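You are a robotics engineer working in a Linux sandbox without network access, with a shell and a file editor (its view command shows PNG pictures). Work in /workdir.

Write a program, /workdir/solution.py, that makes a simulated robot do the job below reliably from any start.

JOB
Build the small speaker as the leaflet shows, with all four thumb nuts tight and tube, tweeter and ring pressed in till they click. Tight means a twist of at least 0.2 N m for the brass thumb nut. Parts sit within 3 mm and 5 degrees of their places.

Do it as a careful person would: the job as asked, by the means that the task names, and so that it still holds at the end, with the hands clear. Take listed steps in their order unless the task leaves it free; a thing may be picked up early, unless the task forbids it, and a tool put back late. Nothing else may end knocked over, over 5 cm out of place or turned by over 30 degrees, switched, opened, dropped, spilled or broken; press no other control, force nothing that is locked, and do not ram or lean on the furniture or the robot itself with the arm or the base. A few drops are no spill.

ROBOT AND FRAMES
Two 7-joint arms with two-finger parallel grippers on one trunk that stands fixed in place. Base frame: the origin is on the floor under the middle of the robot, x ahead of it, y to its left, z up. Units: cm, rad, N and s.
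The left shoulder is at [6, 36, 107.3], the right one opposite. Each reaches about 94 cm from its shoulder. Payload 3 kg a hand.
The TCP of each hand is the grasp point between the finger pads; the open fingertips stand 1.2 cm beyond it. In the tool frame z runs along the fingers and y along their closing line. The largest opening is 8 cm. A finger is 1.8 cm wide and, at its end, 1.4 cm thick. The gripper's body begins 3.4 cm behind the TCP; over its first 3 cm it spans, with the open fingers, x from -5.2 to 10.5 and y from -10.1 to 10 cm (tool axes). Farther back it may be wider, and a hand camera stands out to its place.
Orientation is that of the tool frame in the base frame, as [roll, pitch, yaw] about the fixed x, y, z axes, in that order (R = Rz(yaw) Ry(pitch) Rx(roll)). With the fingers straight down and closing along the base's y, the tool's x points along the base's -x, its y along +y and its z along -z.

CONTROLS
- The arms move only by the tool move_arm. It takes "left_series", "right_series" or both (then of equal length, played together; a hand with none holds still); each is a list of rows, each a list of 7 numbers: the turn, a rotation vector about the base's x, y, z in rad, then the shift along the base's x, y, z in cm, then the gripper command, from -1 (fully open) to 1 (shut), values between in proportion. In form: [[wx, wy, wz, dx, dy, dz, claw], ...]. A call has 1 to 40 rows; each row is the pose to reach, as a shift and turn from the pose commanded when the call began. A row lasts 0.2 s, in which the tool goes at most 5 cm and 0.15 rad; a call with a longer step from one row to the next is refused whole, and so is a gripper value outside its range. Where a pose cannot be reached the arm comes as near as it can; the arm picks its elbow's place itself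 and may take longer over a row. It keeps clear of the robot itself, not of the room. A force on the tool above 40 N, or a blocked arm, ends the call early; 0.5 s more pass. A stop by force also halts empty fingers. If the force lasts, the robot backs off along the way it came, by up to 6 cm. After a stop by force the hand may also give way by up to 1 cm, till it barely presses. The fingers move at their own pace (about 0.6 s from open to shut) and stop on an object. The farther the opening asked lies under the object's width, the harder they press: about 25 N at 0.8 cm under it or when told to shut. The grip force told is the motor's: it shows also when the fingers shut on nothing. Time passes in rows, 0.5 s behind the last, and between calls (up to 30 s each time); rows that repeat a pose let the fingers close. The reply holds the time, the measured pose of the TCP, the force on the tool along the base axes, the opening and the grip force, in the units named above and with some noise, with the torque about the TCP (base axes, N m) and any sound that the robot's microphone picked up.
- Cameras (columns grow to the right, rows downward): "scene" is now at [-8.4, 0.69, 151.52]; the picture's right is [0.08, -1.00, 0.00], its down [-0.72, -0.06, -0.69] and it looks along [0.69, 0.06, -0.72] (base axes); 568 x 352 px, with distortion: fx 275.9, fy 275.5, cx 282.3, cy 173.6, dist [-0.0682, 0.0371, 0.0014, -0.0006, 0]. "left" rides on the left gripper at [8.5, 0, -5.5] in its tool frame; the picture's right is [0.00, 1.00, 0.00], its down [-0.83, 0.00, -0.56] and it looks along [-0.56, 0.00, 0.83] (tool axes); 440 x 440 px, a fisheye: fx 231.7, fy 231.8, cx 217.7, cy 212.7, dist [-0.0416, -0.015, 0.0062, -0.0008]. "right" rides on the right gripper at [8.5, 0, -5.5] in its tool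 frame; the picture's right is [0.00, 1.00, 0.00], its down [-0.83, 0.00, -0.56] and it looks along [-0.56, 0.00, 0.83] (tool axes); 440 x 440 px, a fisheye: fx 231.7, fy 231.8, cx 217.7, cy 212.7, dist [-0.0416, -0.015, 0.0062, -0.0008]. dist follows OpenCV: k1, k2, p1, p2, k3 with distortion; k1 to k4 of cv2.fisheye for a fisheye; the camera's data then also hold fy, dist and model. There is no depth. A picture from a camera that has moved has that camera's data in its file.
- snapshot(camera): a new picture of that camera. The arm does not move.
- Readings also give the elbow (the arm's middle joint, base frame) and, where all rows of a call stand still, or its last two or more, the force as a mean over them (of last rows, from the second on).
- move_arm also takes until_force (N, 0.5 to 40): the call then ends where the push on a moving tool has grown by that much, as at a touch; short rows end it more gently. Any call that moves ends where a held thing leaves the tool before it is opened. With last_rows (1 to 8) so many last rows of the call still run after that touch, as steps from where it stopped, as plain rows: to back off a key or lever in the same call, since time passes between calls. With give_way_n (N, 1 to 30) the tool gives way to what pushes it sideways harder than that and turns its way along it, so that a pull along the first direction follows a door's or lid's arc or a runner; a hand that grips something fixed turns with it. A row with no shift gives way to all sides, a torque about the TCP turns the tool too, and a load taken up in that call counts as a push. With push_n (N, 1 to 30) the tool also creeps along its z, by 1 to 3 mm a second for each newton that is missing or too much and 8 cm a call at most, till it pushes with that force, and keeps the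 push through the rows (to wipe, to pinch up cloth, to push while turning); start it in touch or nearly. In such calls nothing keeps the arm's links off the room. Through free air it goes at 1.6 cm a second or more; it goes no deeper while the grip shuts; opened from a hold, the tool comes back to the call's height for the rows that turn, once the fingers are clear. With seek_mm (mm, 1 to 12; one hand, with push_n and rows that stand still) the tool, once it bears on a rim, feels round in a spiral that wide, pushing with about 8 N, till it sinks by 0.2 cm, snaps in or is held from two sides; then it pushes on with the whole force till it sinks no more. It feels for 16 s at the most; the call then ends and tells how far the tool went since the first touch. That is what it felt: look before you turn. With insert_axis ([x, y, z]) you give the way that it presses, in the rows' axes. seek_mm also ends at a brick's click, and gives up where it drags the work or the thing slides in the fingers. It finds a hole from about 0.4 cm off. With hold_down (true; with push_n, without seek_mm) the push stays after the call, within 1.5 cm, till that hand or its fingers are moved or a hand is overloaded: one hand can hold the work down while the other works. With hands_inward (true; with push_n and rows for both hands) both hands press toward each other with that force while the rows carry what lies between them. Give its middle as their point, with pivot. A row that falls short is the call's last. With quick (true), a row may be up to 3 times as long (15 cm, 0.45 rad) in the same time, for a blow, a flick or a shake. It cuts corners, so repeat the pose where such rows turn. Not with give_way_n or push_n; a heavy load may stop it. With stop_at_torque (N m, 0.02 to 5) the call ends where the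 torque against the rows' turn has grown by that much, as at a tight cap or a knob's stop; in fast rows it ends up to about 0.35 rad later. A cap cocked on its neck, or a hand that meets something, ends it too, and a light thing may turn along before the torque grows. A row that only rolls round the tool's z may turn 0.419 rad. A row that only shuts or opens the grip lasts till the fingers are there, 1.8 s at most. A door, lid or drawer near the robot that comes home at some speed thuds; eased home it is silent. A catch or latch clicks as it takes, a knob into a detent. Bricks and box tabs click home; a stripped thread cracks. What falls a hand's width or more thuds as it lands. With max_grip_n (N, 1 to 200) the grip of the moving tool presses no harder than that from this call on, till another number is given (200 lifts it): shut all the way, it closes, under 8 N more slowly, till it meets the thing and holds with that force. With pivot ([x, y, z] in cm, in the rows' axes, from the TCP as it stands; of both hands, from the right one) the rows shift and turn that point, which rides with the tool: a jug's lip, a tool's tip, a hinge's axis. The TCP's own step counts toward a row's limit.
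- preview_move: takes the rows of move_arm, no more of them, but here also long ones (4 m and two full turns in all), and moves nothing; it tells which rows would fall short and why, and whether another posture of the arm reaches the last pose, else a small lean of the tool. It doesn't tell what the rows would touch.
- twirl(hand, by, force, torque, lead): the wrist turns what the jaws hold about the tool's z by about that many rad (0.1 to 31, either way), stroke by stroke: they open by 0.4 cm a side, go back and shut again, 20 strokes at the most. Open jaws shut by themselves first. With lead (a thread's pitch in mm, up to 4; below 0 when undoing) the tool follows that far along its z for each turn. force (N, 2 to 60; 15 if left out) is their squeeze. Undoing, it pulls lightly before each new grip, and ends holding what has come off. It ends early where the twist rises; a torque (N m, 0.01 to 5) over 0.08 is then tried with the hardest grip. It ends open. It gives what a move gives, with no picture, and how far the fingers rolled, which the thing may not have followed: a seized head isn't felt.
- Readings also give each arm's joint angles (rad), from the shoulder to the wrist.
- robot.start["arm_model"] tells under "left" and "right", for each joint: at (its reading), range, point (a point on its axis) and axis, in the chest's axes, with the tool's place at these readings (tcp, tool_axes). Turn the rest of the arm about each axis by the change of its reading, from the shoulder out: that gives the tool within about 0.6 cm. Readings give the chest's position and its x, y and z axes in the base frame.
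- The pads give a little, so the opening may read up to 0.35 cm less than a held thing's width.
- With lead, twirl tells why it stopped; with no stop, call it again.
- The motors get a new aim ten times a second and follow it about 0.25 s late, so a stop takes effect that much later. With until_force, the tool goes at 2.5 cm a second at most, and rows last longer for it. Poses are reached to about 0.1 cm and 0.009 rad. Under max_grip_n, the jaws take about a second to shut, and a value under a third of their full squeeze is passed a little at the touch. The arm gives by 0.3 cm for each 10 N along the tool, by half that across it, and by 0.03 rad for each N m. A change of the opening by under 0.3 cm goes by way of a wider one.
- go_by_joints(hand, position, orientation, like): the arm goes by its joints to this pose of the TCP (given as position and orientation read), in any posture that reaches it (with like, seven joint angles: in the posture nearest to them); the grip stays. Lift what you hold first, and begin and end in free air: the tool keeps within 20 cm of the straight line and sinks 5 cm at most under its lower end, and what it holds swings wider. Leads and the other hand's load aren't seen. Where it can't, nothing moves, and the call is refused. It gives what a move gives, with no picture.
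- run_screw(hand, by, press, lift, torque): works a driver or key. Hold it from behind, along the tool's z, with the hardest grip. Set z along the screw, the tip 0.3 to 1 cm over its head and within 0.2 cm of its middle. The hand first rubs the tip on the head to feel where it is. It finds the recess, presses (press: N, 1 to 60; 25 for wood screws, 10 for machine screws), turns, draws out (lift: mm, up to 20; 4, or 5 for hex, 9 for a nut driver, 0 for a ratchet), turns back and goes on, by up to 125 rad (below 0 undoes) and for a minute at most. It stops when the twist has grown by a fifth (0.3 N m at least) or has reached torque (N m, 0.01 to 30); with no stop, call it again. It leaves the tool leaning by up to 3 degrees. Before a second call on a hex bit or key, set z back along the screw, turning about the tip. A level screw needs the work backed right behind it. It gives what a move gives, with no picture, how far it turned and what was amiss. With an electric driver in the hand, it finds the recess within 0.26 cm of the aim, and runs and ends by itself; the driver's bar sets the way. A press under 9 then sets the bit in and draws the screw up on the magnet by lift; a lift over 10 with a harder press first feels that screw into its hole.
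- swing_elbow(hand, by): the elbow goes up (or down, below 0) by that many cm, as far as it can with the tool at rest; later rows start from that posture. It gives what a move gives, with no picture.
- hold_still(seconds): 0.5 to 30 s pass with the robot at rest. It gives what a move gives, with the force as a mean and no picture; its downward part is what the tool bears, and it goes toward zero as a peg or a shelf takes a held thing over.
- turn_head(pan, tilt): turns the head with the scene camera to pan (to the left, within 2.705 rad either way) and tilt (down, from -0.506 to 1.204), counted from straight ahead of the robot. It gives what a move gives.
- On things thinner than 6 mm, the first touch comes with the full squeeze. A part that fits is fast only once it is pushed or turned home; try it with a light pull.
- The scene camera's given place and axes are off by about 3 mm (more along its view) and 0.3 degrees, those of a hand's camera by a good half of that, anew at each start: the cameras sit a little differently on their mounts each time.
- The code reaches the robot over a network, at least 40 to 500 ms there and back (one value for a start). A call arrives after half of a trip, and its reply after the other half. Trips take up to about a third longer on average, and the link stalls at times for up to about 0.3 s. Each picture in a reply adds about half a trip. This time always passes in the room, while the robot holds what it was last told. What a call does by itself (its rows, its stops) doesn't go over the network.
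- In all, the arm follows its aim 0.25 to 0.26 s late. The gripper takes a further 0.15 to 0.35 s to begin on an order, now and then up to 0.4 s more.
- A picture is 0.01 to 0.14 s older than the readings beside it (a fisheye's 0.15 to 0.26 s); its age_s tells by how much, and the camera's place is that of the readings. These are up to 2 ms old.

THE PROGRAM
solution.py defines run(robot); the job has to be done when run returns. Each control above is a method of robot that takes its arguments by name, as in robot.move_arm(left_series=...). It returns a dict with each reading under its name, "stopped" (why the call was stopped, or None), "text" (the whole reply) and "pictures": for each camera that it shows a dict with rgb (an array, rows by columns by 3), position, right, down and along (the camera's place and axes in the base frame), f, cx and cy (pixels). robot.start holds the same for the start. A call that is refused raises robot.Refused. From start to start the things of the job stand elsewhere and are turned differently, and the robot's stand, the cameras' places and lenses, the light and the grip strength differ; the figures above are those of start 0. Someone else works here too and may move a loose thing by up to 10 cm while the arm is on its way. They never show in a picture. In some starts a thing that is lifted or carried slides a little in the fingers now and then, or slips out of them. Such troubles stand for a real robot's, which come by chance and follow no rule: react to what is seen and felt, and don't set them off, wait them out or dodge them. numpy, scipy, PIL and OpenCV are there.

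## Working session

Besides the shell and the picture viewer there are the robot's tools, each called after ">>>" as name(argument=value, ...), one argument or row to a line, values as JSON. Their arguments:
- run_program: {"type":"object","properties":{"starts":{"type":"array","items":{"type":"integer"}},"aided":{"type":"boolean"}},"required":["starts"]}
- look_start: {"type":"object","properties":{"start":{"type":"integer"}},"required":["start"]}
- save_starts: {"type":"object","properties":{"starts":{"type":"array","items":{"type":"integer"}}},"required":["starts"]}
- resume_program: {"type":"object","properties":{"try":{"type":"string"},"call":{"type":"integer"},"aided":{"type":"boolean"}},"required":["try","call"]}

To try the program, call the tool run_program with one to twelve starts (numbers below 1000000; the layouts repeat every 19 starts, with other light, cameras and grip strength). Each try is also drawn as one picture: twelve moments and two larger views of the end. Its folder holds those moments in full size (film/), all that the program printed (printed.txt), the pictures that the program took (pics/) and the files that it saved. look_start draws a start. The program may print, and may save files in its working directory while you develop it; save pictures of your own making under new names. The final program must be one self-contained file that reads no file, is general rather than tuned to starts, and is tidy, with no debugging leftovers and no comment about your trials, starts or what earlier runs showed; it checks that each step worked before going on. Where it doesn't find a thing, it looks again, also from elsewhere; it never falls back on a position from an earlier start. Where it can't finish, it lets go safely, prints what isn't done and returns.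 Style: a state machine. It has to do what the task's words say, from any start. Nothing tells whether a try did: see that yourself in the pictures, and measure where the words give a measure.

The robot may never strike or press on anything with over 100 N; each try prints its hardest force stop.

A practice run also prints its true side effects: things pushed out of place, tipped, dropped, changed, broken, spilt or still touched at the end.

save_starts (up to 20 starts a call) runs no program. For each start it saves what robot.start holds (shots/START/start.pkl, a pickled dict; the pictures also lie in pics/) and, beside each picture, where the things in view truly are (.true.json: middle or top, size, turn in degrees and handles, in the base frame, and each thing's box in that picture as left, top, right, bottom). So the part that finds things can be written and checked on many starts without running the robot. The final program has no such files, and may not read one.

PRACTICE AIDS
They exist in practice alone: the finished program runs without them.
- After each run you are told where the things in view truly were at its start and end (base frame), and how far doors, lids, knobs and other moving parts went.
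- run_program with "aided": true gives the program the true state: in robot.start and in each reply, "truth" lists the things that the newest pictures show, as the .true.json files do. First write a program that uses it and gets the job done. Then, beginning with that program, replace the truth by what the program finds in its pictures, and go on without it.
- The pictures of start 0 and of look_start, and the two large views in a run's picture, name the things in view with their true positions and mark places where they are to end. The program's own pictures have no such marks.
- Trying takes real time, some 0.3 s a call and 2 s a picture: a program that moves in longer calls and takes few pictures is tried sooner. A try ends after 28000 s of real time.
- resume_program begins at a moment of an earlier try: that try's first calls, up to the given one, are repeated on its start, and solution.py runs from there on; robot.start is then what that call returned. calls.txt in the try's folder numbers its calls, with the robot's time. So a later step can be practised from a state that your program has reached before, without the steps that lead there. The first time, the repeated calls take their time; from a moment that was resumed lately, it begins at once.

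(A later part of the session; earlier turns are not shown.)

```bash
cd /workdir; cat dev/src/40_fit.py dev/src/50_search.py dev/src/60_arms.py
```

```text
# ---------------------------------------------------------------- fitting shapes to pictures

EDGE_BIAS = 0.25  # pixels by which an edge seems to lie toward its bright side


class Trace:
    """The visible edges of a solid in one view, and the picture's edges found across them."""

    def __init__(self, view, solid, pose, others=()):
        self.view = view
        eye = pose.local(view.pose.p)
        points, tangents, outs = solid.outlines(eye)
        probes = points + 0.015 * outs - eye
        far = np.linalg.norm(probes, axis=1)
        keep = solid.cast(eye, probes / far[:, None])[0] > far - 0.01
        self.possible = int(keep.sum())
        keep[keep] = view.shows(pose(points[keep]), others)
        self.points, tangents = pose(points[keep]), tangents[keep] @ pose.R.T
        places = view.project(self.points + np.vstack([np.zeros(3), 0.01 * np.eye(3)])[:, None])
        self.pixels = places[0]
        rates = (places[1:] - self.pixels) * 100
        self.along = unit(np.einsum("nk,knu->nu", tangents, rates))
        self.across = self.along[:, ::-1] * [1, -1]
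        self.rate = np.einsum("nu,knu->nk", self.across, rates)
        aside = unit(self.rate) @ pose.R * 1.5 / (np.linalg.norm(self.rate, axis=1, keepdims=True) + 1e-6)
        depth, stuff = solid.cast(eye, unit(np.vstack([points[keep] - aside, points[keep] + aside]) - eye))
        depth, self.sides = np.minimum(depth, 1e3).reshape(2, -1), stuff.reshape(2, -1)
        plain = np.where(abs(depth[0] - depth[1]) > 0.5, 0.6, 0.35) * np.where(self.sides[0] == BLACK, 0.4, 1.0)
        self.weight = np.where(self.sides[0] != self.sides[1], 1.0, plain)

    def measure(self, reach):
        """Look so many pixels to both sides; note the place and the worth of every edge found."""
        steps = np.arange(-reach - 0.5, reach + 0.6, 0.5)
        places = self.pixels[:, None] + steps[:, None] * self.across[:, None]
        gx, gy, light = (sample(g, places, cv2.INTER_CUBIC) for g in self.view.slopes)
        nx, ny = self.across[:, 0, None, None], self.across[:, 1, None, None]
        across = gx * nx + gy * ny
        power, stray = np.linalg.norm(across, axis=2), np.linalg.norm(gx * ny - gy * nx, axis=2)[:, 1:-1]
        a, b, c = power[:, :-2], power[:, 1:-1], power[:, 2:]
        light = light[:, 1:-1].clip(0.01)
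        clean = np.maximum(b * b - 3 * stray * stray, 0) * 900 / light ** 1.5
        self.worth = ((b > a) & (b >= c)) * clean / (clean + 1.0)
        self.offset = steps[1:-1] + np.clip(0.25 * (c - a) / np.maximum(2 * b - a - c, 1e-6), -0.3, 0.3)
        for stuff, other, side in ((*self.sides, -1), (*self.sides[::-1], 1)):
            beside = places[:, 1:-1] + side * 2 * self.across[:, None]
            odds = look_up(self.view.odds, np.where(stuff == AIR, other, stuff)[:, None], beside) / 100
            sense = np.where(stuff == AIR, -1.0 * np.isin(other, VIVID), np.isin(stuff, VIVID + (BLACK,)))
            self.worth *= np.clip(1 + 0.8 * sense[:, None] * odds, 0, 1)
        self.light = across[:, 1:-1, 0] / light
        self.offset -= EDGE_BIAS * np.tanh(5 * self.light)
        return self

    def match(self, moved, spread):
        """For edges that have moved so far: where the picture wants them, and how surely."""
        near = self.worth * np.exp(-0.5 * ((self.offset - moved[:, None]) / spread) ** 2)
        total = near.sum(1)
        return (near * self.offset).sum(1) / (total + 1e-9), self.weight * total / (total + 0.25)

    def support(self, spread=0.8):
        return (self.worth * np.exp(-0.5 * (self.offset / spread) ** 2)).max(1)

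    def jacobian(self, about):
        return np.c_[self.rate, np.cross(self.points - about, self.rate)]


def stiffness(shift, rotation, axes=np.eye(3)):
    """The weight of a belief about a pose, from its spreads along and about the given axes."""
    frame = np.kron(np.eye(2), axes)
    spreads = np.append(np.broadcast_to(shift, 3), np.broadcast_to(rotation, 3))
    return frame @ np.diag(spreads ** -2.0) @ frame.T


LOOSE = stiffness(1.0, 0.4)
LEVEL = stiffness(1.0, (0.001, 0.001, 0.4))


def fit(solid, pose, views, others=(), belief=LOOSE, prior=None, reaches=(5, 2.5, 2)):
    """Move the solid till its edges lie on those of the pictures, held to the prior by the belief."""
    prior = prior or pose
    for reach in reaches:
        traces = [Trace(view, solid, pose, others).measure(reach + 1) for view in views]
        middle = pose(solid.middle)
        jacobians = [trace.jacobian(middle) for trace in traces]
        back = np.append(prior(solid.middle) - middle, turn_of(prior.R @ pose.R.T))
        step = np.zeros(6)
        for spread in np.geomspace(reach * 0.5, max(0.6, reach * 0.2), 6):
            normal, side = belief.copy(), belief @ back
            for trace, jacobian in zip(traces, jacobians):
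                wanted, sure = trace.match(jacobian @ step, spread)
                weighted = jacobian.T * (sure / (0.6 + spread ** 2))
                normal += weighted @ jacobian
                side += weighted @ wanted
            step = np.linalg.solve(normal, side)
        R = turn(step[3:]) @ pose.R
        pose = Pose(middle + step[:3] - R @ solid.middle, R)
    return pose


def edge_support(solid, pose, views, others=()):
    """The share of the solid's visible edges that the pictures confirm."""
    traces = [Trace(view, solid, pose, others).measure(2) for view in views]
    return sum(t.weight @ t.support() for t in traces) / (sum(t.weight.sum() for t in traces) + 3)


def calibrate(camera, views, bodies):
    """Find the camera's seat together with the poses of the level (solid, pose) pairs that its views show."""
    bodies = list(bodies)
    size = 6 + 6 * len(bodies)
    for reach in (7, 4, 2.5, 2):
        rows = []
        for view, (k, (solid, pose)) in itertools.product(views, enumerate(bodies)):
            trace = Trace(view, solid, pose, bodies[:k] + bodies[k + 1:]).measure(reach + 1)
            jacobian = np.zeros((len(trace.points), size))
            jacobian[:, :6] = -trace.jacobian(view.pose.p) @ np.kron(np.eye(2), view.pose.R)
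            jacobian[:, 6 * k + 6:6 * k + 12] = trace.jacobian(pose.p)
            rows.append((trace, jacobian))
        belief = np.kron(np.eye(len(bodies) + 1), LEVEL)
        belief[:6, :6] = stiffness(0.15, 0.003)
        back = np.concatenate([-camera.seat.p, -turn_of(camera.seat.R)]
                              + [np.append(np.zeros(3), swing(pose.axis, UP)) for _, pose in bodies])
        step = np.zeros(size)
        for spread in np.geomspace(reach * 0.5, max(0.6, reach * 0.2), 6):
            normal, side = belief.copy(), belief @ back
            for trace, jacobian in rows:
                wanted, sure = trace.match(jacobian @ step, spread)
                weighted = jacobian.T * (sure / (0.6 + spread ** 2))
                normal += weighted @ jacobian
                side += weighted @ wanted
            step = np.linalg.solve(normal, side)
        steps = step.reshape(-1, 2, 3)
        camera.seat = camera.seat @ Pose(steps[0, 0], turn(steps[0, 1]))
        bodies = [(solid, pose.shifted(shift).turned(by)) for (solid, pose), (shift, by) in zip(bodies, steps[1:])]
    return [pose for _, pose in bodies]


def balance(camera, views, baffle):
    """Learn the camera's colour cast from the white baffle."""
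    spots = baffle([(x, y, 0.9) for x in (-5, -2, 2, 5) for y in (-12.5, -5, -3, 3, 5, 12.5)])
    tones = np.vstack([sample(view.raw_tones(), view.project(spots))[view.shows(spots)] for view in views])
    if len(tones) > 10:
        camera.white = (np.median(tones, 0) - TONES[WHITE][0]) * [0.5, 1, 1]


# ---------------------------------------------------------------- finding things

class Kind:
    """A kind of part: its shape, its telling colour, how it is gripped and how it can lie."""

    def __init__(self, name, solid, colour, width, grip_z, lies=None, entry=0.0, period=math.pi):
        self.name = name
        self.solid = solid
        self.colour = colour
        self.width = width
        self.grip = Pose(UP * grip_z, DOWN)
        self.entry = entry
        self.period = period
        self.round = lies is None
        spins = [turn(UP * a) for a in np.radians(np.arange(0, 360, 30 if self.round else 15))]
        self.upright = spins[:1 if self.round else round(12 * period / math.pi)]
        if self.round:
            lies = [EY * math.radians(a) for a in (22, 44, 66, 88, 112, 145)]
        self.fallen = [spin @ turn(lie) for lie in lies for spin in spins]
        if colour not in (RED, BLUE, WHITE):
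            self.fallen += [spin @ turn(EY * math.pi) for spin in self.upright]


def face_points(view, solid, pose, others, count):
    """Evenly spread points of the solid that the view shows, their stuffs, and the area that each stands for."""
    eye = pose.local(view.pose.p)
    ahead = unit(solid.middle - eye)
    u = unit(np.cross(ahead, EX if abs(ahead[0]) < 0.8 else EY))
    axes = np.array([u, np.cross(ahead, u)])
    corners = np.array(list(itertools.product(*zip(solid.low, solid.high)))) - eye
    spread = corners @ axes.T / np.maximum(corners @ ahead, 1.0)[:, None]
    low, size = spread.min(0), np.ptp(spread, axis=0)
    run = (np.arange(count) + 0.5) / count
    rays = unit(ahead + (low + size * np.stack(np.meshgrid(run, run), -1).reshape(-1, 2)) @ axes)
    depth, stuff = solid.cast(eye, rays)
    hit = stuff != AIR
    points = pose(eye + rays[hit] * depth[hit, None])
    seen = view.shows(points, others)
    return points[seen], stuff[hit][seen], size.prod() * (norm(solid.middle - eye) / count) ** 2, int(hit.sum())


class Sighting:
    """How well the pictures bear out a solid at a pose."""

    def __init__(self, solid, pose, views, others=()):
        self.pose = pose
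        self.middle = pose(solid.middle)
        self.score = self.shown = 0.0
        edges, colours = np.array([0, 3.0]), np.array([0, 3.0])
        for view in views:
            points, stuff, area, whole = face_points(view, solid, pose, others, 36)
            if not len(points):
                continue
            odds = look_up(view.odds, stuff, view.project(points)) / 100
            trace = Trace(view, solid, pose, others).measure(2)
            good, weight = trace.weight @ trace.support(), trace.weight.sum()
            self.score += area * odds.sum() + 1.5 * solid.step * (good - 0.35 * weight)
            self.shown += len(points) / whole
            edges += good, weight
            colours += (odds > -0.2).sum(), len(odds)
        self.edges, self.colour = edges[0] / edges[1], colours[0] / colours[1]
        vivid = np.isin(solid.stuff, VIVID).any()
        self.fair = self.edges > (0.27 if vivid else 0.38) and self.colour > 0.68 and self.shown > 0.4
        self.good = self.edges > 0.55 and self.colour > 0.82 and self.shown > 0.6


def slide(solid, pose, views, others, shifts, grain):
    """The best of the given shifts of a pose, with a rough score."""
    total = np.zeros(len(shifts))
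    middle = pose(solid.middle)
    for view in views:
        points, stuff, area, _ = face_points(view, solid, pose, others, 13)
        if not len(points):
            continue
        moves = (view.project(middle + shifts) - view.project(middle))[:, None].astype(np.float32)
        total += look_up(view.odds, stuff, view.project(points).astype(np.float32) + moves).sum(1) * area / 100
        trace = Trace(view, solid, pose, others)
        every = len(trace.points) // 70 + 1
        across = trace.across[::every]
        bins = np.round(np.arctan2(across[:, 1], across[:, 0]) * 8 / math.pi).astype(int) % 8
        spread = max(1.0, 0.6 * grain * view.focus[0] / norm(middle - view.pose.p))
        worth = np.append(np.exp(-0.5 * (np.arange(255) / 4 / spread) ** 2) - 0.45, 0)
        gaps = look_up(view.gaps, bins, trace.pixels[::every].astype(np.float32) + moves)
        total += worth[gaps] @ trace.weight[::every] * 1.5 * solid.step * every
    return total.max(), pose.shifted(shifts[total.argmax()])


def resting(solid, R, spot):
    """The pose in which the solid, turned by R, has its middle over the spot and its lowest point level with it."""
    middle = R @ solid.middle
    return Pose(spot - [middle[0], middle[1], (solid.creases[0] @ R[2]).min()], R)


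def best_pose(solid, turns, spot, views, others=(), radius=1.5, heights=(-0.5, 0.2), keep=4, belief=LOOSE, grain=0.3):
    """Try the solid in all these turns about a spot; the best sighting after fitting."""
    run = np.arange(-round(radius / grain), round(radius / grain) + 1) * grain
    shifts = np.array([s for s in itertools.product(run, run, heights) if math.hypot(s[0], s[1]) < radius + grain / 2])
    rough = sorted((slide(solid, resting(solid, R, spot), views, others, shifts, grain) for R in turns),
                   key=lambda found: -found[0])
    return max((Sighting(solid, fit(solid, pose, views, others, belief, reaches=(8, 5, 3, 2)), views, others)
                for _, pose in rough[:keep]), key=lambda sighting: sighting.score)


def sweep(solid, pose, views, others=()):
    """The best sighting of a large, level body that may have been pushed some way from this pose."""
    turns = [pose.R @ turn(UP * a) for a in (-0.15, 0, 0.15)]
    spots = [pose.p + [x, y, 0] for x, y in itertools.product(range(-12, 13, 4), repeat=2) if math.hypot(x, y) < 13]
    return max((best_pose(solid, turns, spot, views, others, 2.8, (0,), 1, LEVEL, 0.7) for spot in spots),
               key=lambda sighting: sighting.score)


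def identify(kind, spot, views, others=(), thorough=True):
    """How a part of this kind lies about the spot: upright, else in any way."""
    best = best_pose(kind.solid, kind.upright, spot, views, others, radius=1.8, keep=2)
    if thorough or not best.good:
        if best.colour > 0.6:
            spot = np.append(best.middle[:2], spot[2])
        other = best_pose(kind.solid, kind.upright + kind.fallen, spot, views, others, keep=6)
        if other.score > best.score + (0.03 * abs(best.score) if other.pose.tilt > 2.4 else 0):
            best = other
    return best


def blobs(kind, views, grid, open_ground, others=()):
    """The points of a grid on the open ground where the pictures hint at this kind; best first."""
    solid = kind.solid
    size = (solid.high[0] + solid.high[1]) / 2
    points = grid.reshape(-1, 3) + UP * 0.7 * solid.high[2]
    total, count = np.zeros((len(points), 2)), np.full((len(points), 1), 0.3)
    for view in views:
        far = np.linalg.norm(points - view.pose.p, axis=1)
        seen = open_ground.ravel() & (far < 45)
        seen[seen] = view.shows(points[seen], others)
        pixels = view.project(points[seen])
        least = -60 if kind.colour == GREY else 0
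        match = {stuff: look_up(view.odds, stuff, pixels) > least for stuff in set(solid.stuff) - {AIR}}
        hints = np.c_[np.any(list(match.values()), 0), match[kind.colour]].astype(float)
        if kind.colour not in VIVID:
            near = 4 * size * view.focus[0] / far[seen]
            hints[:, 1] *= (sum(look_up(view.gaps, k, pixels) < near for k in range(8)) / 8) ** 4
        total[seen] += hints
        count[seen] += 1
    shares = (total / count).reshape(*grid.shape[:2], 2)
    blur = 0.7 * size / norm(flat(grid[1, 0] - grid[0, 0]))
    heat = np.sqrt(cv2.GaussianBlur(shares, (0, 0), blur, borderType=cv2.BORDER_CONSTANT).prod(2))
    peaks = (heat >= cv2.dilate(heat, np.ones((5, 5), np.uint8))) & (heat > 0.12)
    return list(grid[peaks][np.argsort(-heat[peaks])])


KINDS = {kind.name: kind for kind in (
    Kind("baffle", BAFFLE, WHITE, 2.45, 1.35, [EX * 0.3, EY * 0.15], entry=3.0, period=2 * math.pi),
    Kind("gasket", GASKET, RED, 5.8, 1.1, [EX * 0.5, EY * 0.3, EY * 0.8], entry=2.1),
    Kind("pad", PAD, BLUE, 4.8, 2.9, [EX * QUARTER, EY * QUARTER, EX * 0.6, EY * 0.6], entry=7.4),
    Kind("woofer", WOOFER, BLACK, 5.8, 4.6, [EX * 1.31, EY * 0.82], entry=3.4),
    Kind("ring", RING, ORANGE, 4.5, 1.5, entry=1.25),
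    Kind("board", BOARD, OCHRE, 2.6, 2.2, [EX * 0.8, EY * 0.8, EX * 2.35, EY * 2.6], entry=6.4),
    Kind("tweeter", TWEETER, BLACK, 4.6, 3.05, entry=1.6),
    Kind("nut", NUT, BRASS, 2.45, 1.7, entry=1.2),
    Kind("tube", TUBE, GREY, 3.6, 5.05, entry=3.6),
)}
KINDS["baffle"].grip = standing([-0.36, 0, 0], QUARTER) @ KINDS["baffle"].grip


# ---------------------------------------------------------------- the arms

REACH = 71.2  # cm from the shoulder to the wrist, a little short of the stretched arm
ROLL = 2.6  # rad that the last joint is asked to turn to either side


class Trouble(Exception):
    """A step did not go as it should."""


def tool_pose(p, yaw=0.0, lean=(0, 0, 0)):
    """Fingers down, turned by yaw, then leaned by a level rotation vector."""
    return Pose(p, turn(lean) @ turn(UP * yaw) @ DOWN)


class Arm:
    """One arm with its gripper and its camera."""

    def __init__(self, robot, readings, side):
        self.robot = robot
        self.readings = readings
        self.side = side
        self.sign = 1 if side == "left" else -1
        self.shoulder = np.array([6.0, 36.0 * self.sign, 107.3])
        self.camera = Camera()
        self.opening = 8.0
        self.load = None
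        self.held = None
        self.rest = tool_pose([42, 40 * self.sign, 108])

    @property
    def pose(self):
        roll, pitch, yaw = self.readings[self.side + "_orientation"]
        return Pose(self.readings[self.side + "_position"], turn(UP * yaw) @ turn(EY * pitch) @ turn(EX * roll))

    @property
    def gap(self):
        return self.readings[self.side + "_finger_gap"]

    @property
    def force(self):
        return np.array(self.readings[self.side + "_force"], float)

    def call(self, control, **arguments):
        reply = getattr(self.robot, control)(**arguments)
        self.readings.update((key, value) for key, value in reply.items() if key != "pictures")
        sounds = str(reply.get("heard", ""))
        self.readings["clicks"] += sounds.count("snap") - sounds.count("pop")
        if self.load and (self.gap < self.load.kind.width - 0.7 or "left the tool" in str(reply.get("stopped"))):
            part, self.load = self.load, None
            part.last_seen = self.pose.p
            raise Trouble(f"the {part.kind.name} slipped out of the fingers")
        return reply

    def lean_and_yaw(self, pose):
        """The tool's lean, and its yaw as the wrist has to turn for it."""
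        lean = swing(-UP, pose.axis)
        middle = -0.95 * self.sign
        return lean, middle + wrap(Pose(R=turn(-lean) @ pose.R @ DOWN).yaw - middle)

    def wrist(self, pose):
        """The place of the wrist's joint, which lies beside the tool's axis, toward the shoulder."""
        back = pose.p - 20.7 * pose.axis
        inward = self.shoulder - back
        return back + 8.8 * unit(inward - (inward @ pose.axis) * pose.axis)

    def spare_reach(self, pose):
        return REACH - norm(self.wrist(pose) - self.shoulder)

    def bearing(self, point):
        return math.atan2(point[1] - self.shoulder[1], point[0] - self.shoulder[0])

    def middle_yaw(self, point):
        """The tool's yaw at this point when the last joint stands in the middle of its range."""
        return self.bearing(point) - self.sign * math.pi / 4

    def reaches(self, pose):
        return self.spare_reach(pose) > 0 and abs(self.lean_and_yaw(pose)[1] - self.middle_yaw(pose.p)) < ROLL + 0.1

    def within_reach(self, pose):
        while self.spare_reach(pose) < 1 and norm(flat(self.shoulder - pose.p)) > 30:
            pose = pose.shifted(unit(flat(self.shoulder - pose.p)))
        return pose

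    def way(self, start, goals, pace=4.0):
        """Poses from the start through the goals, one for each row."""
        poses = []
        for a, b in zip([start, *goals], goals):
            (lean_a, yaw_a), (lean_b, yaw_b) = self.lean_and_yaw(a), self.lean_and_yaw(b)
            angle = norm(lean_b - lean_a) + abs(yaw_b - yaw_a)
            count = max(1, math.ceil(max(norm(b.p - a.p) / pace, angle / min(0.14, pace / 8)) - 0.01))
            poses += [tool_pose(a.p + (b.p - a.p) * s, yaw_a + (yaw_b - yaw_a) * s, lean_a + (lean_b - lean_a) * s)
                      for s in np.arange(1, count + 1) / count]
        return poses

    def row(self, rotation=(0, 0, 0), shift=(0, 0, 0)):
        return [float(value) for value in (*rotation, *shift, 1 - self.opening / 4)]

    def rows(self, poses):
        """As many of the poses as one call takes."""
        start = self.pose
        near = itertools.takewhile(lambda pose: start.angle_to(pose) < 2.9, poses[:40])
        return [self.row(turn_of(pose.R @ start.R.T), pose.p - start.p) for pose in near]

    def play(self, rows, **options):
        return self.call("move_arm", **{self.side + "_series": rows}, **options)

    def move(self, *goals, pace=4.0, rest=0, **options):
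        """Go through the goals; gives why the move was stopped, or None."""
        poses = self.way(self.pose, goals, pace)
        poses += poses[-1:] * rest
        while True:
            rows = self.rows(poses)
            stopped = self.play(rows, **options)["stopped"]
            poses = poses[len(rows):]
            if stopped or not poses:
                return stopped

    def feel(self, goal, pace=0.5, force=4):
        """Go toward the goal till something is touched."""
        return self.move(goal, pace=pace, until_force=force)

    def roll_rows(self, angle, shift=(0, 0, 0)):
        count = math.ceil(abs(angle) / 0.4)
        return [self.row(self.pose.axis * angle * (k + 1) / count, shift) for k in range(count)]

    def grip(self, opening, **options):
        self.opening = min(8.0, max(0.0, opening))
        self.play([self.row()], **options)

    def look(self):
        return View(self.call("snapshot", camera=self.side)["pictures"][self.side], self.camera, self.gap)
```

```bash
cd /workdir; cat dev/src/70_bench.py dev/src/75_plans.py
```

```text
# ---------------------------------------------------------------- what is known of the bench

class Terrain:
    """The heights of the table and of the given bodies, on a grid in the frame of the mat."""

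    CELL = 0.25
    HALF = np.array([50.0, 65.0])

    def __init__(self, mat, bodies):
        self.mat = mat
        x, y = np.meshgrid(*(np.arange(-h, h, self.CELL, np.float32) for h in self.HALF), indexing="ij")
        leaflet = np.clip((x - MAT.high[0] - 3.5) * 2, 0, 29) * (abs(y) < 24)
        heights = (mat.p[2] + MAT.low[2] + leaflet).astype(np.float32)
        for solid, pose in [(MAT, mat), *bodies]:
            cells = self._cells(pose(list(itertools.product(*zip(solid.low, solid.high)))))
            patch = tuple(slice(c.min(), c.max() + 1) for c in cells)
            eye = pose(solid.middle) + UP * 500
            rays = unit(mat(np.c_[x[patch].ravel(), y[patch].ravel(), 0 * x[patch].ravel()]) - eye)
            tops = eye[2] + rays[:, 2] * solid.cast(pose.local(eye), rays @ pose.R)[0]
            heights[patch] = np.maximum(heights[patch], tops.reshape(x[patch].shape))
        self.maps = {0: heights}

    def _cells(self, points):
        places = np.clip(self.mat.local(points)[..., :2] + self.HALF, 0, 2 * self.HALF - self.CELL)
        return tuple(np.moveaxis(np.round(places / self.CELL).astype(int), -1, 0))

    def height(self, points, margin=0.0):
        """The highest ground within the margin of each point; with a margin below 0, the lowest."""
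        cells = round(margin / self.CELL)
        if cells not in self.maps:
            disc = cv2.getStructuringElement(cv2.MORPH_ELLIPSE, (2 * abs(cells) + 1,) * 2)
            self.maps[cells] = (cv2.dilate if cells > 0 else cv2.erode)(self.maps[0], disc)
        return self.maps[cells][self._cells(points)]

    def room(self, points, margin):
        return float((points[:, 2] - self.height(points, margin)).min())

    def grid(self, middle, half, cell):
        """Points on the ground about the middle."""
        runs = (np.arange(-h, h + cell / 2, cell) for h in np.broadcast_to(half, 2))
        points = middle + np.stack(np.meshgrid(*runs, [0.0], indexing="ij"), -1)[:, :, 0] @ self.mat.R.T
        points[..., 2] = self.height(points)
        return points


class Part:
    """A loose part; its pose is None while it has not been found."""

    def __init__(self, kind):
        self.kind = kind
        self.pose = None
        self.last_seen = None


class Step:
    """A step of the leaflet: a kind of part and its place in the cabinet's frame."""

    def __init__(self, name, x, y, z):
        self.kind = KINDS[name]
        self.place = Pose([x, y, z])
        self.done = False
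        self.title = " ".join([["right", "left"][y > 0]] * (y != 0) + [["front", "rear"][x > 0]] * (name == "nut") + [name])

    def misfit(self, cabinet, pose):
        """How far a part at this pose is from its place: 1 at 3 mm or at 5 degrees."""
        off = (cabinet @ self.place).inverse() @ pose
        middle = self.kind.solid.middle
        angle = max(off.tilt, 0 if self.kind.round else abs(wrap(off.yaw, self.kind.period)))
        return max(norm(off(middle) - middle) / 0.3, angle / math.radians(5))


def leaflet():
    bays = (BAY_Y, -BAY_Y)
    return [Step("board", 0, 0, 1.6), *[Step("pad", 0, y, FLOOR) for y in bays], Step("baffle", 0, 0, RIM),
            *[Step("gasket", 0, -y, 8.9) for y in bays], *[Step("woofer", 0, y, 5.83) for y in bays],
            *[Step("nut", -x, -y, 10.08) for x, y in STUDS], Step("tube", TUBE_X, 0, 5.3),
            Step("tweeter", TWEETER_X, 0, 7.3), Step("ring", TWEETER_X, 0, 9.82)]


CLOSED_CABINET = Solid(
    *CABINET.shapes[:2], *[(*shape[:4], shape[4] + RIM, shape[5] + RIM, *shape[6:]) for shape in BAFFLE.shapes[:5]],
    *[rod(STEEL, 0.3, RIM, STUD_TOP, x, y) for x, y in STUDS], step=0.4)
TABLE = np.array([24.0, 49.0])  # how far from the mat's middle parts are looked for
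ON_GROUND = stiffness((1.0, 1.0, 0.003), (0.0005, 0.0005, 0.3))


class Bench:
    """The mat, the cabinet with what has been fitted, and the loose parts."""

    def __init__(self):
        self.mat = None
        self.cabinet = None
        self.steps = leaflet()
        self.parts = [Part(step.kind) for step in self.steps]

    def loose(self, name):
        return [part for part in self.parts if part.kind.name == name]

    def part_for(self, step):
        """A part for this step: one that is still to be found, else the outermost on the step's side."""
        return min(self.loose(step.kind.name),
                   key=lambda part: -self.cabinet.local(part.pose.p)[1] * step.place.p[1] if part.pose else -np.inf)

    @property
    def closed(self):
        return not self.loose("baffle")

    @property
    def housing(self):
        return CLOSED_CABINET if self.closed else CABINET

    def bodies(self, *without):
        """(solid, pose) of the housing first, then of the fitted and the loose parts."""
        inside = ("board", "pad", "baffle") if self.closed else ()
        return ([(self.housing, self.cabinet)]
                + [(s.kind.solid, self.cabinet @ s.place) for s in self.steps if s.done and s.kind.name not in inside]
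                + [(part.kind.solid, part.pose) for part in self.parts if part.pose and part not in without])

    def terrain(self, *without):
        return Terrain(self.mat, self.bodies(*without))

    def find_from_afar(self, view):
        """Find the baffle by its two large holes, then the cabinet and the mat; False if they don't show."""
        found = []
        grey = view.rgb.min(2)
        for level in range(70, 220, 20):
            contours, tree = cv2.findContours((grey > level).astype(np.uint8), cv2.RETR_CCOMP, cv2.CHAIN_APPROX_NONE)
            holes = [(cv2.moments(c), tree[0, k, 3]) for k, c in enumerate(contours) if tree[0, k, 3] >= 0]
            holes = [(view.rays([m["m10"] / m["m00"], m["m01"] / m["m00"]]), k) for m, k in holes if 35 < m["m00"] < 500]
            for (a, j), (b, k) in itertools.combinations(holes, 2):
                a, b = a / -a[2], b / -b[2]
                depth = 2 * BAY_Y / norm(a - b)
                if j == k and 40 < depth < 120:
                    middle = view.pose.p + depth * (a + b) / 2 - UP * BAFFLE.high[2]
                    pose = standing(middle, wrap(math.atan2(b[0] - a[0], a[1] - b[1]), math.pi))
                    pose = fit(BAFFLE, pose, [view], belief=LEVEL)
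                    found.append((edge_support(BAFFLE, pose, [view]), pose))
        support, baffle = max(found, key=lambda pair: pair[0], default=(0, None))
        if support < 0.45:
            return False
        others = [(BAFFLE, baffle)]
        turns = [baffle.R @ turn(UP * a) for a in (-0.15, 0, 0.15)]
        for solid, behind in ((CABINET, (15, 21)), (MAT, (5, 12))):
            best = max((best_pose(solid, turns, baffle([x, y, solid.low[2] - MAT.high[2]]), [view], others, radius=5,
                                  heights=(0,), keep=1, belief=ON_GROUND, grain=0.7) for x in behind for y in (-6, 0, 6)),
                       key=lambda sighting: sighting.score)
            if best.edges < 0.3:
                return False
            others.append((solid, best.pose))
        self.loose("baffle")[0].pose, self.cabinet, self.mat = (pose for _, pose in others)
        return True

    def settle(self, part, sighting, views):
        """The part's pose, laid flat on the ground below it where the pictures allow that."""
        solid, pose = part.kind.solid, sighting.pose
        if pose.tilt > 2.4 and part.kind.colour in (RED, BLUE):
            pose = pose @ Pose(UP * solid.high[2], turn(EX * math.pi))
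        if 0.3 < pose.tilt < math.pi - 0.3:
            return pose
        R = pose.turned(swing(pose.axis, UP * np.sign(pose.axis[2]))).R
        ground = self.terrain(part)
        outline = resting(solid, R, flat(sighting.middle))(solid.creases[0])
        rise = ground.height(outline) - outline[:, 2]
        even = np.ptp(ground.height(outline)) < 0.1
        best, least = pose, sighting.score - abs(sighting.score) * (0.2 if even else 0.04)
        for z in {round(float(rise.max()), 2), round(float(ground.height(sighting.middle)), 2)}:
            lying = resting(solid, R, np.append(sighting.middle[:2], z))
            level = Sighting(solid, fit(solid, lying, views, self.bodies(part), ON_GROUND), views, self.bodies(part))
            if level.score > least:
                best, least = level.pose, level.score
        return best

    def hints(self, kind, views, middle, half, on_top):
        """Spots worth a closer look: beside the known things or, with on_top, also on the cabinet and the baffle."""
        bodies = self.bodies()
        small = [part.pose for part in self.parts if part.kind.solid is not BAFFLE]
        ground = Terrain(self.mat, [(solid, pose) for solid, pose in bodies if on_top and pose not in small])
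        grid = ground.grid(middle, half, 0.5)
        open_ground = np.ones(grid.shape[:2], bool)
        for solid, pose in bodies:
            if not on_top or pose in small or solid is kind.solid:
                open_ground &= (abs(pose.local(grid) - solid.middle) > solid.high - solid.middle + [0.4, 0.4, 2]).any(2)
        return blobs(kind, views, grid, open_ground, bodies)

    def find_parts(self, views, middle, half, kinds, on_top=False):
        """Look in the views for the missing parts of these kinds, up to half from the middle."""
        for kind in kinds:
            missing = [part for part in self.loose(kind.name) if not part.pose]
            if not missing:
                continue
            others = self.bodies()
            found = []
            for spot in self.hints(kind, views, middle, half, on_top)[:len(missing) + (3 if kind.colour in VIVID else 10)]:
                near = sorted((view for view in views if view.shows(spot[None] + UP, others)[0]),
                              key=lambda view: norm(view.pose.p - spot))
                if near and sum(sighting.good for sighting, _ in found) < len(missing):
                    sighting = identify(kind, spot, near[:3], others, thorough=False)
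                    if sighting.fair and all(norm(sighting.middle - s.middle) > 0.8 * kind.width for s, _ in found):
                        found.append((sighting, sighting.edges + sighting.colour))
            for part, (sighting, _) in zip(missing, sorted(found, key=lambda pair: -pair[1])):
                part.pose = sighting.pose


# ---------------------------------------------------------------- planning

def lattice(blocks):
    points = []
    for _, _, x, y, z0, z1, a, b in blocks:
        runs = [np.linspace(c - h, c + h, math.ceil(h * 1.8) + 1) for c, h in ((x, a), (y, b))]
        points += itertools.product(*runs, (z0, z1))
    return np.array(points)


HAND_BODY = lattice(hand_blocks(0)[8:])
SHUT_FINGERS = lattice(hand_blocks(0.01)[:8])
PINCH = Pose(UP * 0.8)  # where the fingertips hold a part, in the tool frame


def fingers(opening):
    return SHUT_FINGERS + np.sign(SHUT_FINGERS) * EY * opening / 2


def clearance(arm, pose, terrain, opening, margin=0.0):
    """How far the hand could sink from this pose before it comes too near the terrain."""
    return min(terrain.room(pose(fingers(opening)), 0.25 + margin), terrain.room(pose(HAND_BODY), 0.5 + margin) - 0.2,
               terrain.room(arm.wrist(pose)[None], 4) - 6.5)


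def route(arm, goal, terrain):
    """Waypoints to above the goal that keep the hand and its load clear of everything."""
    line = [arm.pose, *arm.way(arm.pose, [goal], 3.5)]
    points = np.vstack([HAND_BODY, fingers(arm.gap), fingers(arm.opening)])
    if arm.load:
        points = np.vstack([points, arm.held(arm.load.kind.solid.creases[0])])
    lowest = terrain.mat.p[2] + (0 if arm.load else 6)
    need = [max(lowest, pose.p[2] + max(0, 1.6 - terrain.room(pose(points), 2.5))) for pose in line]
    heights = np.minimum(np.maximum.accumulate(need), np.maximum.accumulate(need[::-1])[::-1])
    return [pose.at_height(heights[max(0, k - 1):k + 2].max()) for k, pose in enumerate(line)] + [goal.at_height(need[-1])]


def vantage(arm, target, yaws, terrain, offset):
    """A pose with one of these yaws that has the target in clear view, at about this offset in the tool frame."""
    outward = np.cross(unit(flat(target - arm.shoulder)), UP)
    for (rise, lean), yaw in itertools.product(sorted(
            itertools.product((0, 3, 6, 10, 15), (0, 0.2, 0.4, 0.6, 0.8, -0.3)), key=lambda o: o[0] + 12 * abs(o[1])), yaws):
        pose = tool_pose([0, 0, 0], yaw, outward * lean)
        pose = pose.shifted(target - pose(offset) + UP * rise)
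        sight = np.linspace(pose(CAMERA_MOUNT.p), target, 24)[:-4]
        if arm.reaches(pose) and clearance(arm, pose, terrain, 8, 1.5) > 1.5 and terrain.room(sight, 0.75) > 0:
            return pose
    return arm.within_reach(tool_pose(target + UP * 20, arm.bearing(target)))


def seat(arm, kind, place, held):
    """The tool's pose that puts a part, held so, at this place."""
    wish = arm.middle_yaw(place.p) + ROLL if kind.solid is NUT else place.yaw
    spin = wish - arm.lean_and_yaw(place @ held.inverse())[1]
    if not kind.round:
        spin -= wrap(spin, kind.period)
    return place @ standing([0, 0, 0], spin) @ held.inverse()


class Grasp:
    """A way to take a part. A direct one allows fitting it; after any other it has to be set down first."""

    def __init__(self, arm, pose, held, opening, direct, cost):
        self.arm = arm
        self.pose = pose
        self.held = held
        self.opening = opening
        self.direct = direct
        self.cost = cost
        self.approach = pose.shifted(2.5 * (UP - pose.axis))


class Planner:
    """Chooses grasps, free spots and the cabinet's stand from what is known of the bench."""

    def __init__(self, bench, arms):
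        self.bench = bench
        self.arms = arms

    def fitters(self, step):
        pose = self.bench.cabinet @ step.place @ step.kind.grip
        return [arm for arm in self.arms if arm.spare_reach(pose) > 0]

    def grasps(self, arm, part, step, terrain, slanted):
        kind = part.kind
        base = part.pose
        if kind.round:
            base = tool_pose(base.p, math.atan2(base.axis[1], base.axis[0]), swing(UP, base.axis + 1e-4 * EX)) @ Pose(R=DOWN)
        spins = np.arange(0, 2 * math.pi - 0.01, math.pi / 8 if kind.round or slanted and kind.solid is BOARD else math.pi)
        pitches = np.radians(np.arange(-135, 136, 7.5)) if slanted else (0,)
        skews = (0, 0.07, -0.07, 0.15, -0.15) if slanted and len(spins) == 2 else (0,)
        for spin, pitch, skew in itertools.product(spins, pitches, skews):
            hold = kind.grip @ PINCH @ Pose(R=turn(UP * spin) @ turn(EY * pitch))
            pose = base @ hold @ Pose(R=turn(EX * skew)) @ PINCH.inverse()
            held = PINCH @ hold.inverse()
            if pose.axis[2] > -0.6 or not arm.reaches(pose):
                continue
            lean, yaw = arm.lean_and_yaw(pose)
            direct = bool(step) and not pitch and arm.reaches(seat(arm, kind, self.bench.cabinet @ step.place, held))
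            cost = (3 * (not direct) + norm(lean) ** 2 + pitch ** 2 + 3 * max(0, pitch - 0.45, -pitch - 0.8) + 3 * abs(skew)
                    + 0.08 * abs(yaw - arm.bearing(pose.p)) + 0.3 * max(0, 1 - arm.spare_reach(pose))
                    + 0.004 * abs(pose.p[1] - arm.shoulder[1]))
            for play in (0.85,) if kind.solid is BAFFLE else (1.8, 0.85):
                opening = min(8.0, kind.width + play)
                least = -0.2 if kind.solid is GASKET else 0.05
                grasp = Grasp(arm, pose, held, opening, direct, cost + 0.3 * (play < 1))
                if min(clearance(arm, grasp.pose.toward(grasp.approach, s), terrain, opening) for s in (0, 0.4, 1)) > least:
                    grasp.cost += 0.25 * sum(clearance(arm, pose, terrain, opening, m) < least for m in (0.5, 1.5))
                    if not slanted or not kind.solid.stuff_at(held.local(np.vstack([HAND_BODY, fingers(opening)]))).any():
                        yield grasp
                    break

    def grasp(self, part, step, favourite=None, refused=()):
        """The best grasp of the part, by choice near a favourite one and unlike those that were refused; or None."""
        terrain = self.bench.terrain(part)

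        def like(a, b):
            return a.arm is b.arm and a.pose.angle_to(b.pose) < 0.25 and norm(a.pose.p - b.pose.p) < 2

        def cost(grasp):
            return grasp.cost - 0.2 * bool(favourite and like(grasp, favourite)) + 2 * sum(like(grasp, r) for r in refused)

        found = []
        for slanted in (False, True):
            if not any(cost(grasp) < 1.9 for grasp in found):
                found += [grasp for arm in self.arms for grasp in self.grasps(arm, part, step, terrain, slanted)]
        return min(found, key=cost, default=None)

    def set_down_pose(self, arm, takers, keep_clear=()):
        """The tool's pose that stands the load, as upright as may be, on a free spot that one of the takers reaches."""
        kind, mat = arm.load.kind, self.bench.mat
        terrain = Terrain(mat, self.bench.bodies() + list(keep_clear))
        size = norm(kind.solid.high[:2]) / (1.4 if kind.round else 1)
        spots = terrain.grid(mat.p, MAT.high[:2], 1.5).reshape(-1, 3)
        spots = spots[(terrain.height(spots, size + 1.5) < mat.p[2] + 0.1) & (terrain.height(spots, -size - 2) > mat.p[2] - 0.1)]
        costs = (0.02 * np.linalg.norm(spots - arm.pose.p, axis=1) + 0.3 * (terrain.height(spots, -7) < mat.p[2] - 0.1)
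                 + 0.25 * sum(terrain.height(spots, size + m) > mat.p[2] + h for m, h in ((3.5, 1), (6, 3), (9, 6))))
        spots = [(costs[k], spots[k]) for k in np.argsort(costs) if
                 min(arm.spare_reach(Pose(spots[k]) @ kind.grip) + 3,
                     max(taker.spare_reach(Pose(spots[k]) @ kind.grip) for taker in takers) - 2) > 0]
        slant = swing(-UP, arm.held.axis)
        options = []
        for (cost, spot), spin, tilt in itertools.product(
                spots[:12] + spots[12::8], np.arange(0, 6.2, math.pi / 6), np.arange(0, norm(slant) + 0.01, 0.12)):
            R = turn(UP * spin) @ (turn(-unit(slant) * tilt) @ arm.held.R).T
            pose = resting(kind.solid, R @ arm.held.R, spot) @ arm.held.inverse()
            if pose.axis[2] < -0.65 and arm.reaches(pose):
                options.append((cost + 3 * tilt + 0.08 * abs(arm.lean_and_yaw(pose)[1] - arm.bearing(spot)), pose))
        return next((pose for _, pose in sorted(options, key=lambda option: option[0])
                     if clearance(arm, pose, terrain, kind.width + 1.5, 0.75) > -0.2 * (kind.solid is GASKET)
                     and terrain.room(pose(HAND_BODY), 1.25) > 0.6), None)

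    def handle(self, shift):
        """An arm and its grip, in the cabinet's frame, for sliding the cabinet: by the baffle, or by the front wall."""
        grip = (Pose(UP * RIM) @ KINDS["baffle"].grip if self.bench.closed
                else standing([-5.65, 0, RIM], QUARTER) @ Pose(R=DOWN))
        options = []
        for arm, spin in itertools.product(self.arms, (0, math.pi)):
            turned = grip @ standing([0, 0, 0], spin)
            ends = [self.bench.cabinet.shifted(by) @ turned for by in (0, shift)]
            if all(arm.reaches(end) for end in ends):
                options.append((min(map(arm.spare_reach, ends)), arm, turned))
        return max(options, key=lambda option: option[0], default=(0,))[1:]

    def strain(self, step, shift):
        """How awkward a step is with the cabinet shifted so: about 1 if the part has to change hands, more if out of reach."""
        part = self.bench.part_for(step)
        pose = self.bench.cabinet.shifted(shift) @ step.place @ step.kind.grip
        spare = [arm.spare_reach(Pose(part.pose.p) @ step.kind.grip) if part.pose else 0 for arm in self.arms]
        return min(0.8 * np.clip(1 - arm.spare_reach(pose) / 1.5, 0, 1) ** 2 + 6 * (arm.spare_reach(pose) < 0.15)
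                   + (own < min(0, max(spare))) for arm, own in zip(self.arms, spare))

    def cabinet_shift(self):
        """A shift of the cabinet that brings the next steps within reach, and the parts in its way; or None."""
        bench = self.bench
        steps = [step for step in bench.steps if not step.done]
        now = self.strain(steps[0], 0)
        if now < 0.4:
            return None
        movable = [part for part in bench.parts if part.pose and part.kind.solid not in (BAFFLE, GASKET)]
        fixed = Terrain(bench.mat, [(part.kind.solid, part.pose) for part in bench.parts if part.pose and part not in movable])
        rim = CABINET.creases[0][CABINET.creases[0][:, 2] < 0.01]
        outlines = {part: bench.cabinet.local(part.pose(part.kind.solid.creases[0])) for part in movable
                    if part.pose.p[2] < bench.cabinet.p[2] + RIM - 3}
        options = []
        for x, y in itertools.product(np.arange(-8, 0.1, 0.25), range(-12, 13)):
            shares = np.linspace(0.25, 1, 4)[:, None, None] * [x, y, 0]
            if fixed.room(bench.cabinet(rim + shares).reshape(-1, 3), 0.25) < -0.3:
                continue
            shift = bench.cabinet.R @ [x, y, 0]
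            blockers = [part for part, points in outlines.items()
                        if (abs(points - shares)[..., :2] < CABINET.high[:2] + 0.8).all(2).any()]
            later = sum(0.6 * 0.8 ** k * min(1.5, self.strain(step, shift)) for k, step in enumerate(steps[1:8]))
            if self.strain(steps[0], shift) + len(blockers) < now - 0.2 and self.handle(shift):
                options.append((self.strain(steps[0], shift) + len(blockers) + later + 0.03 * abs(y) + 0.02 * x, shift, blockers))
        return min(options, key=lambda option: option[0])[1:] if options else None
```

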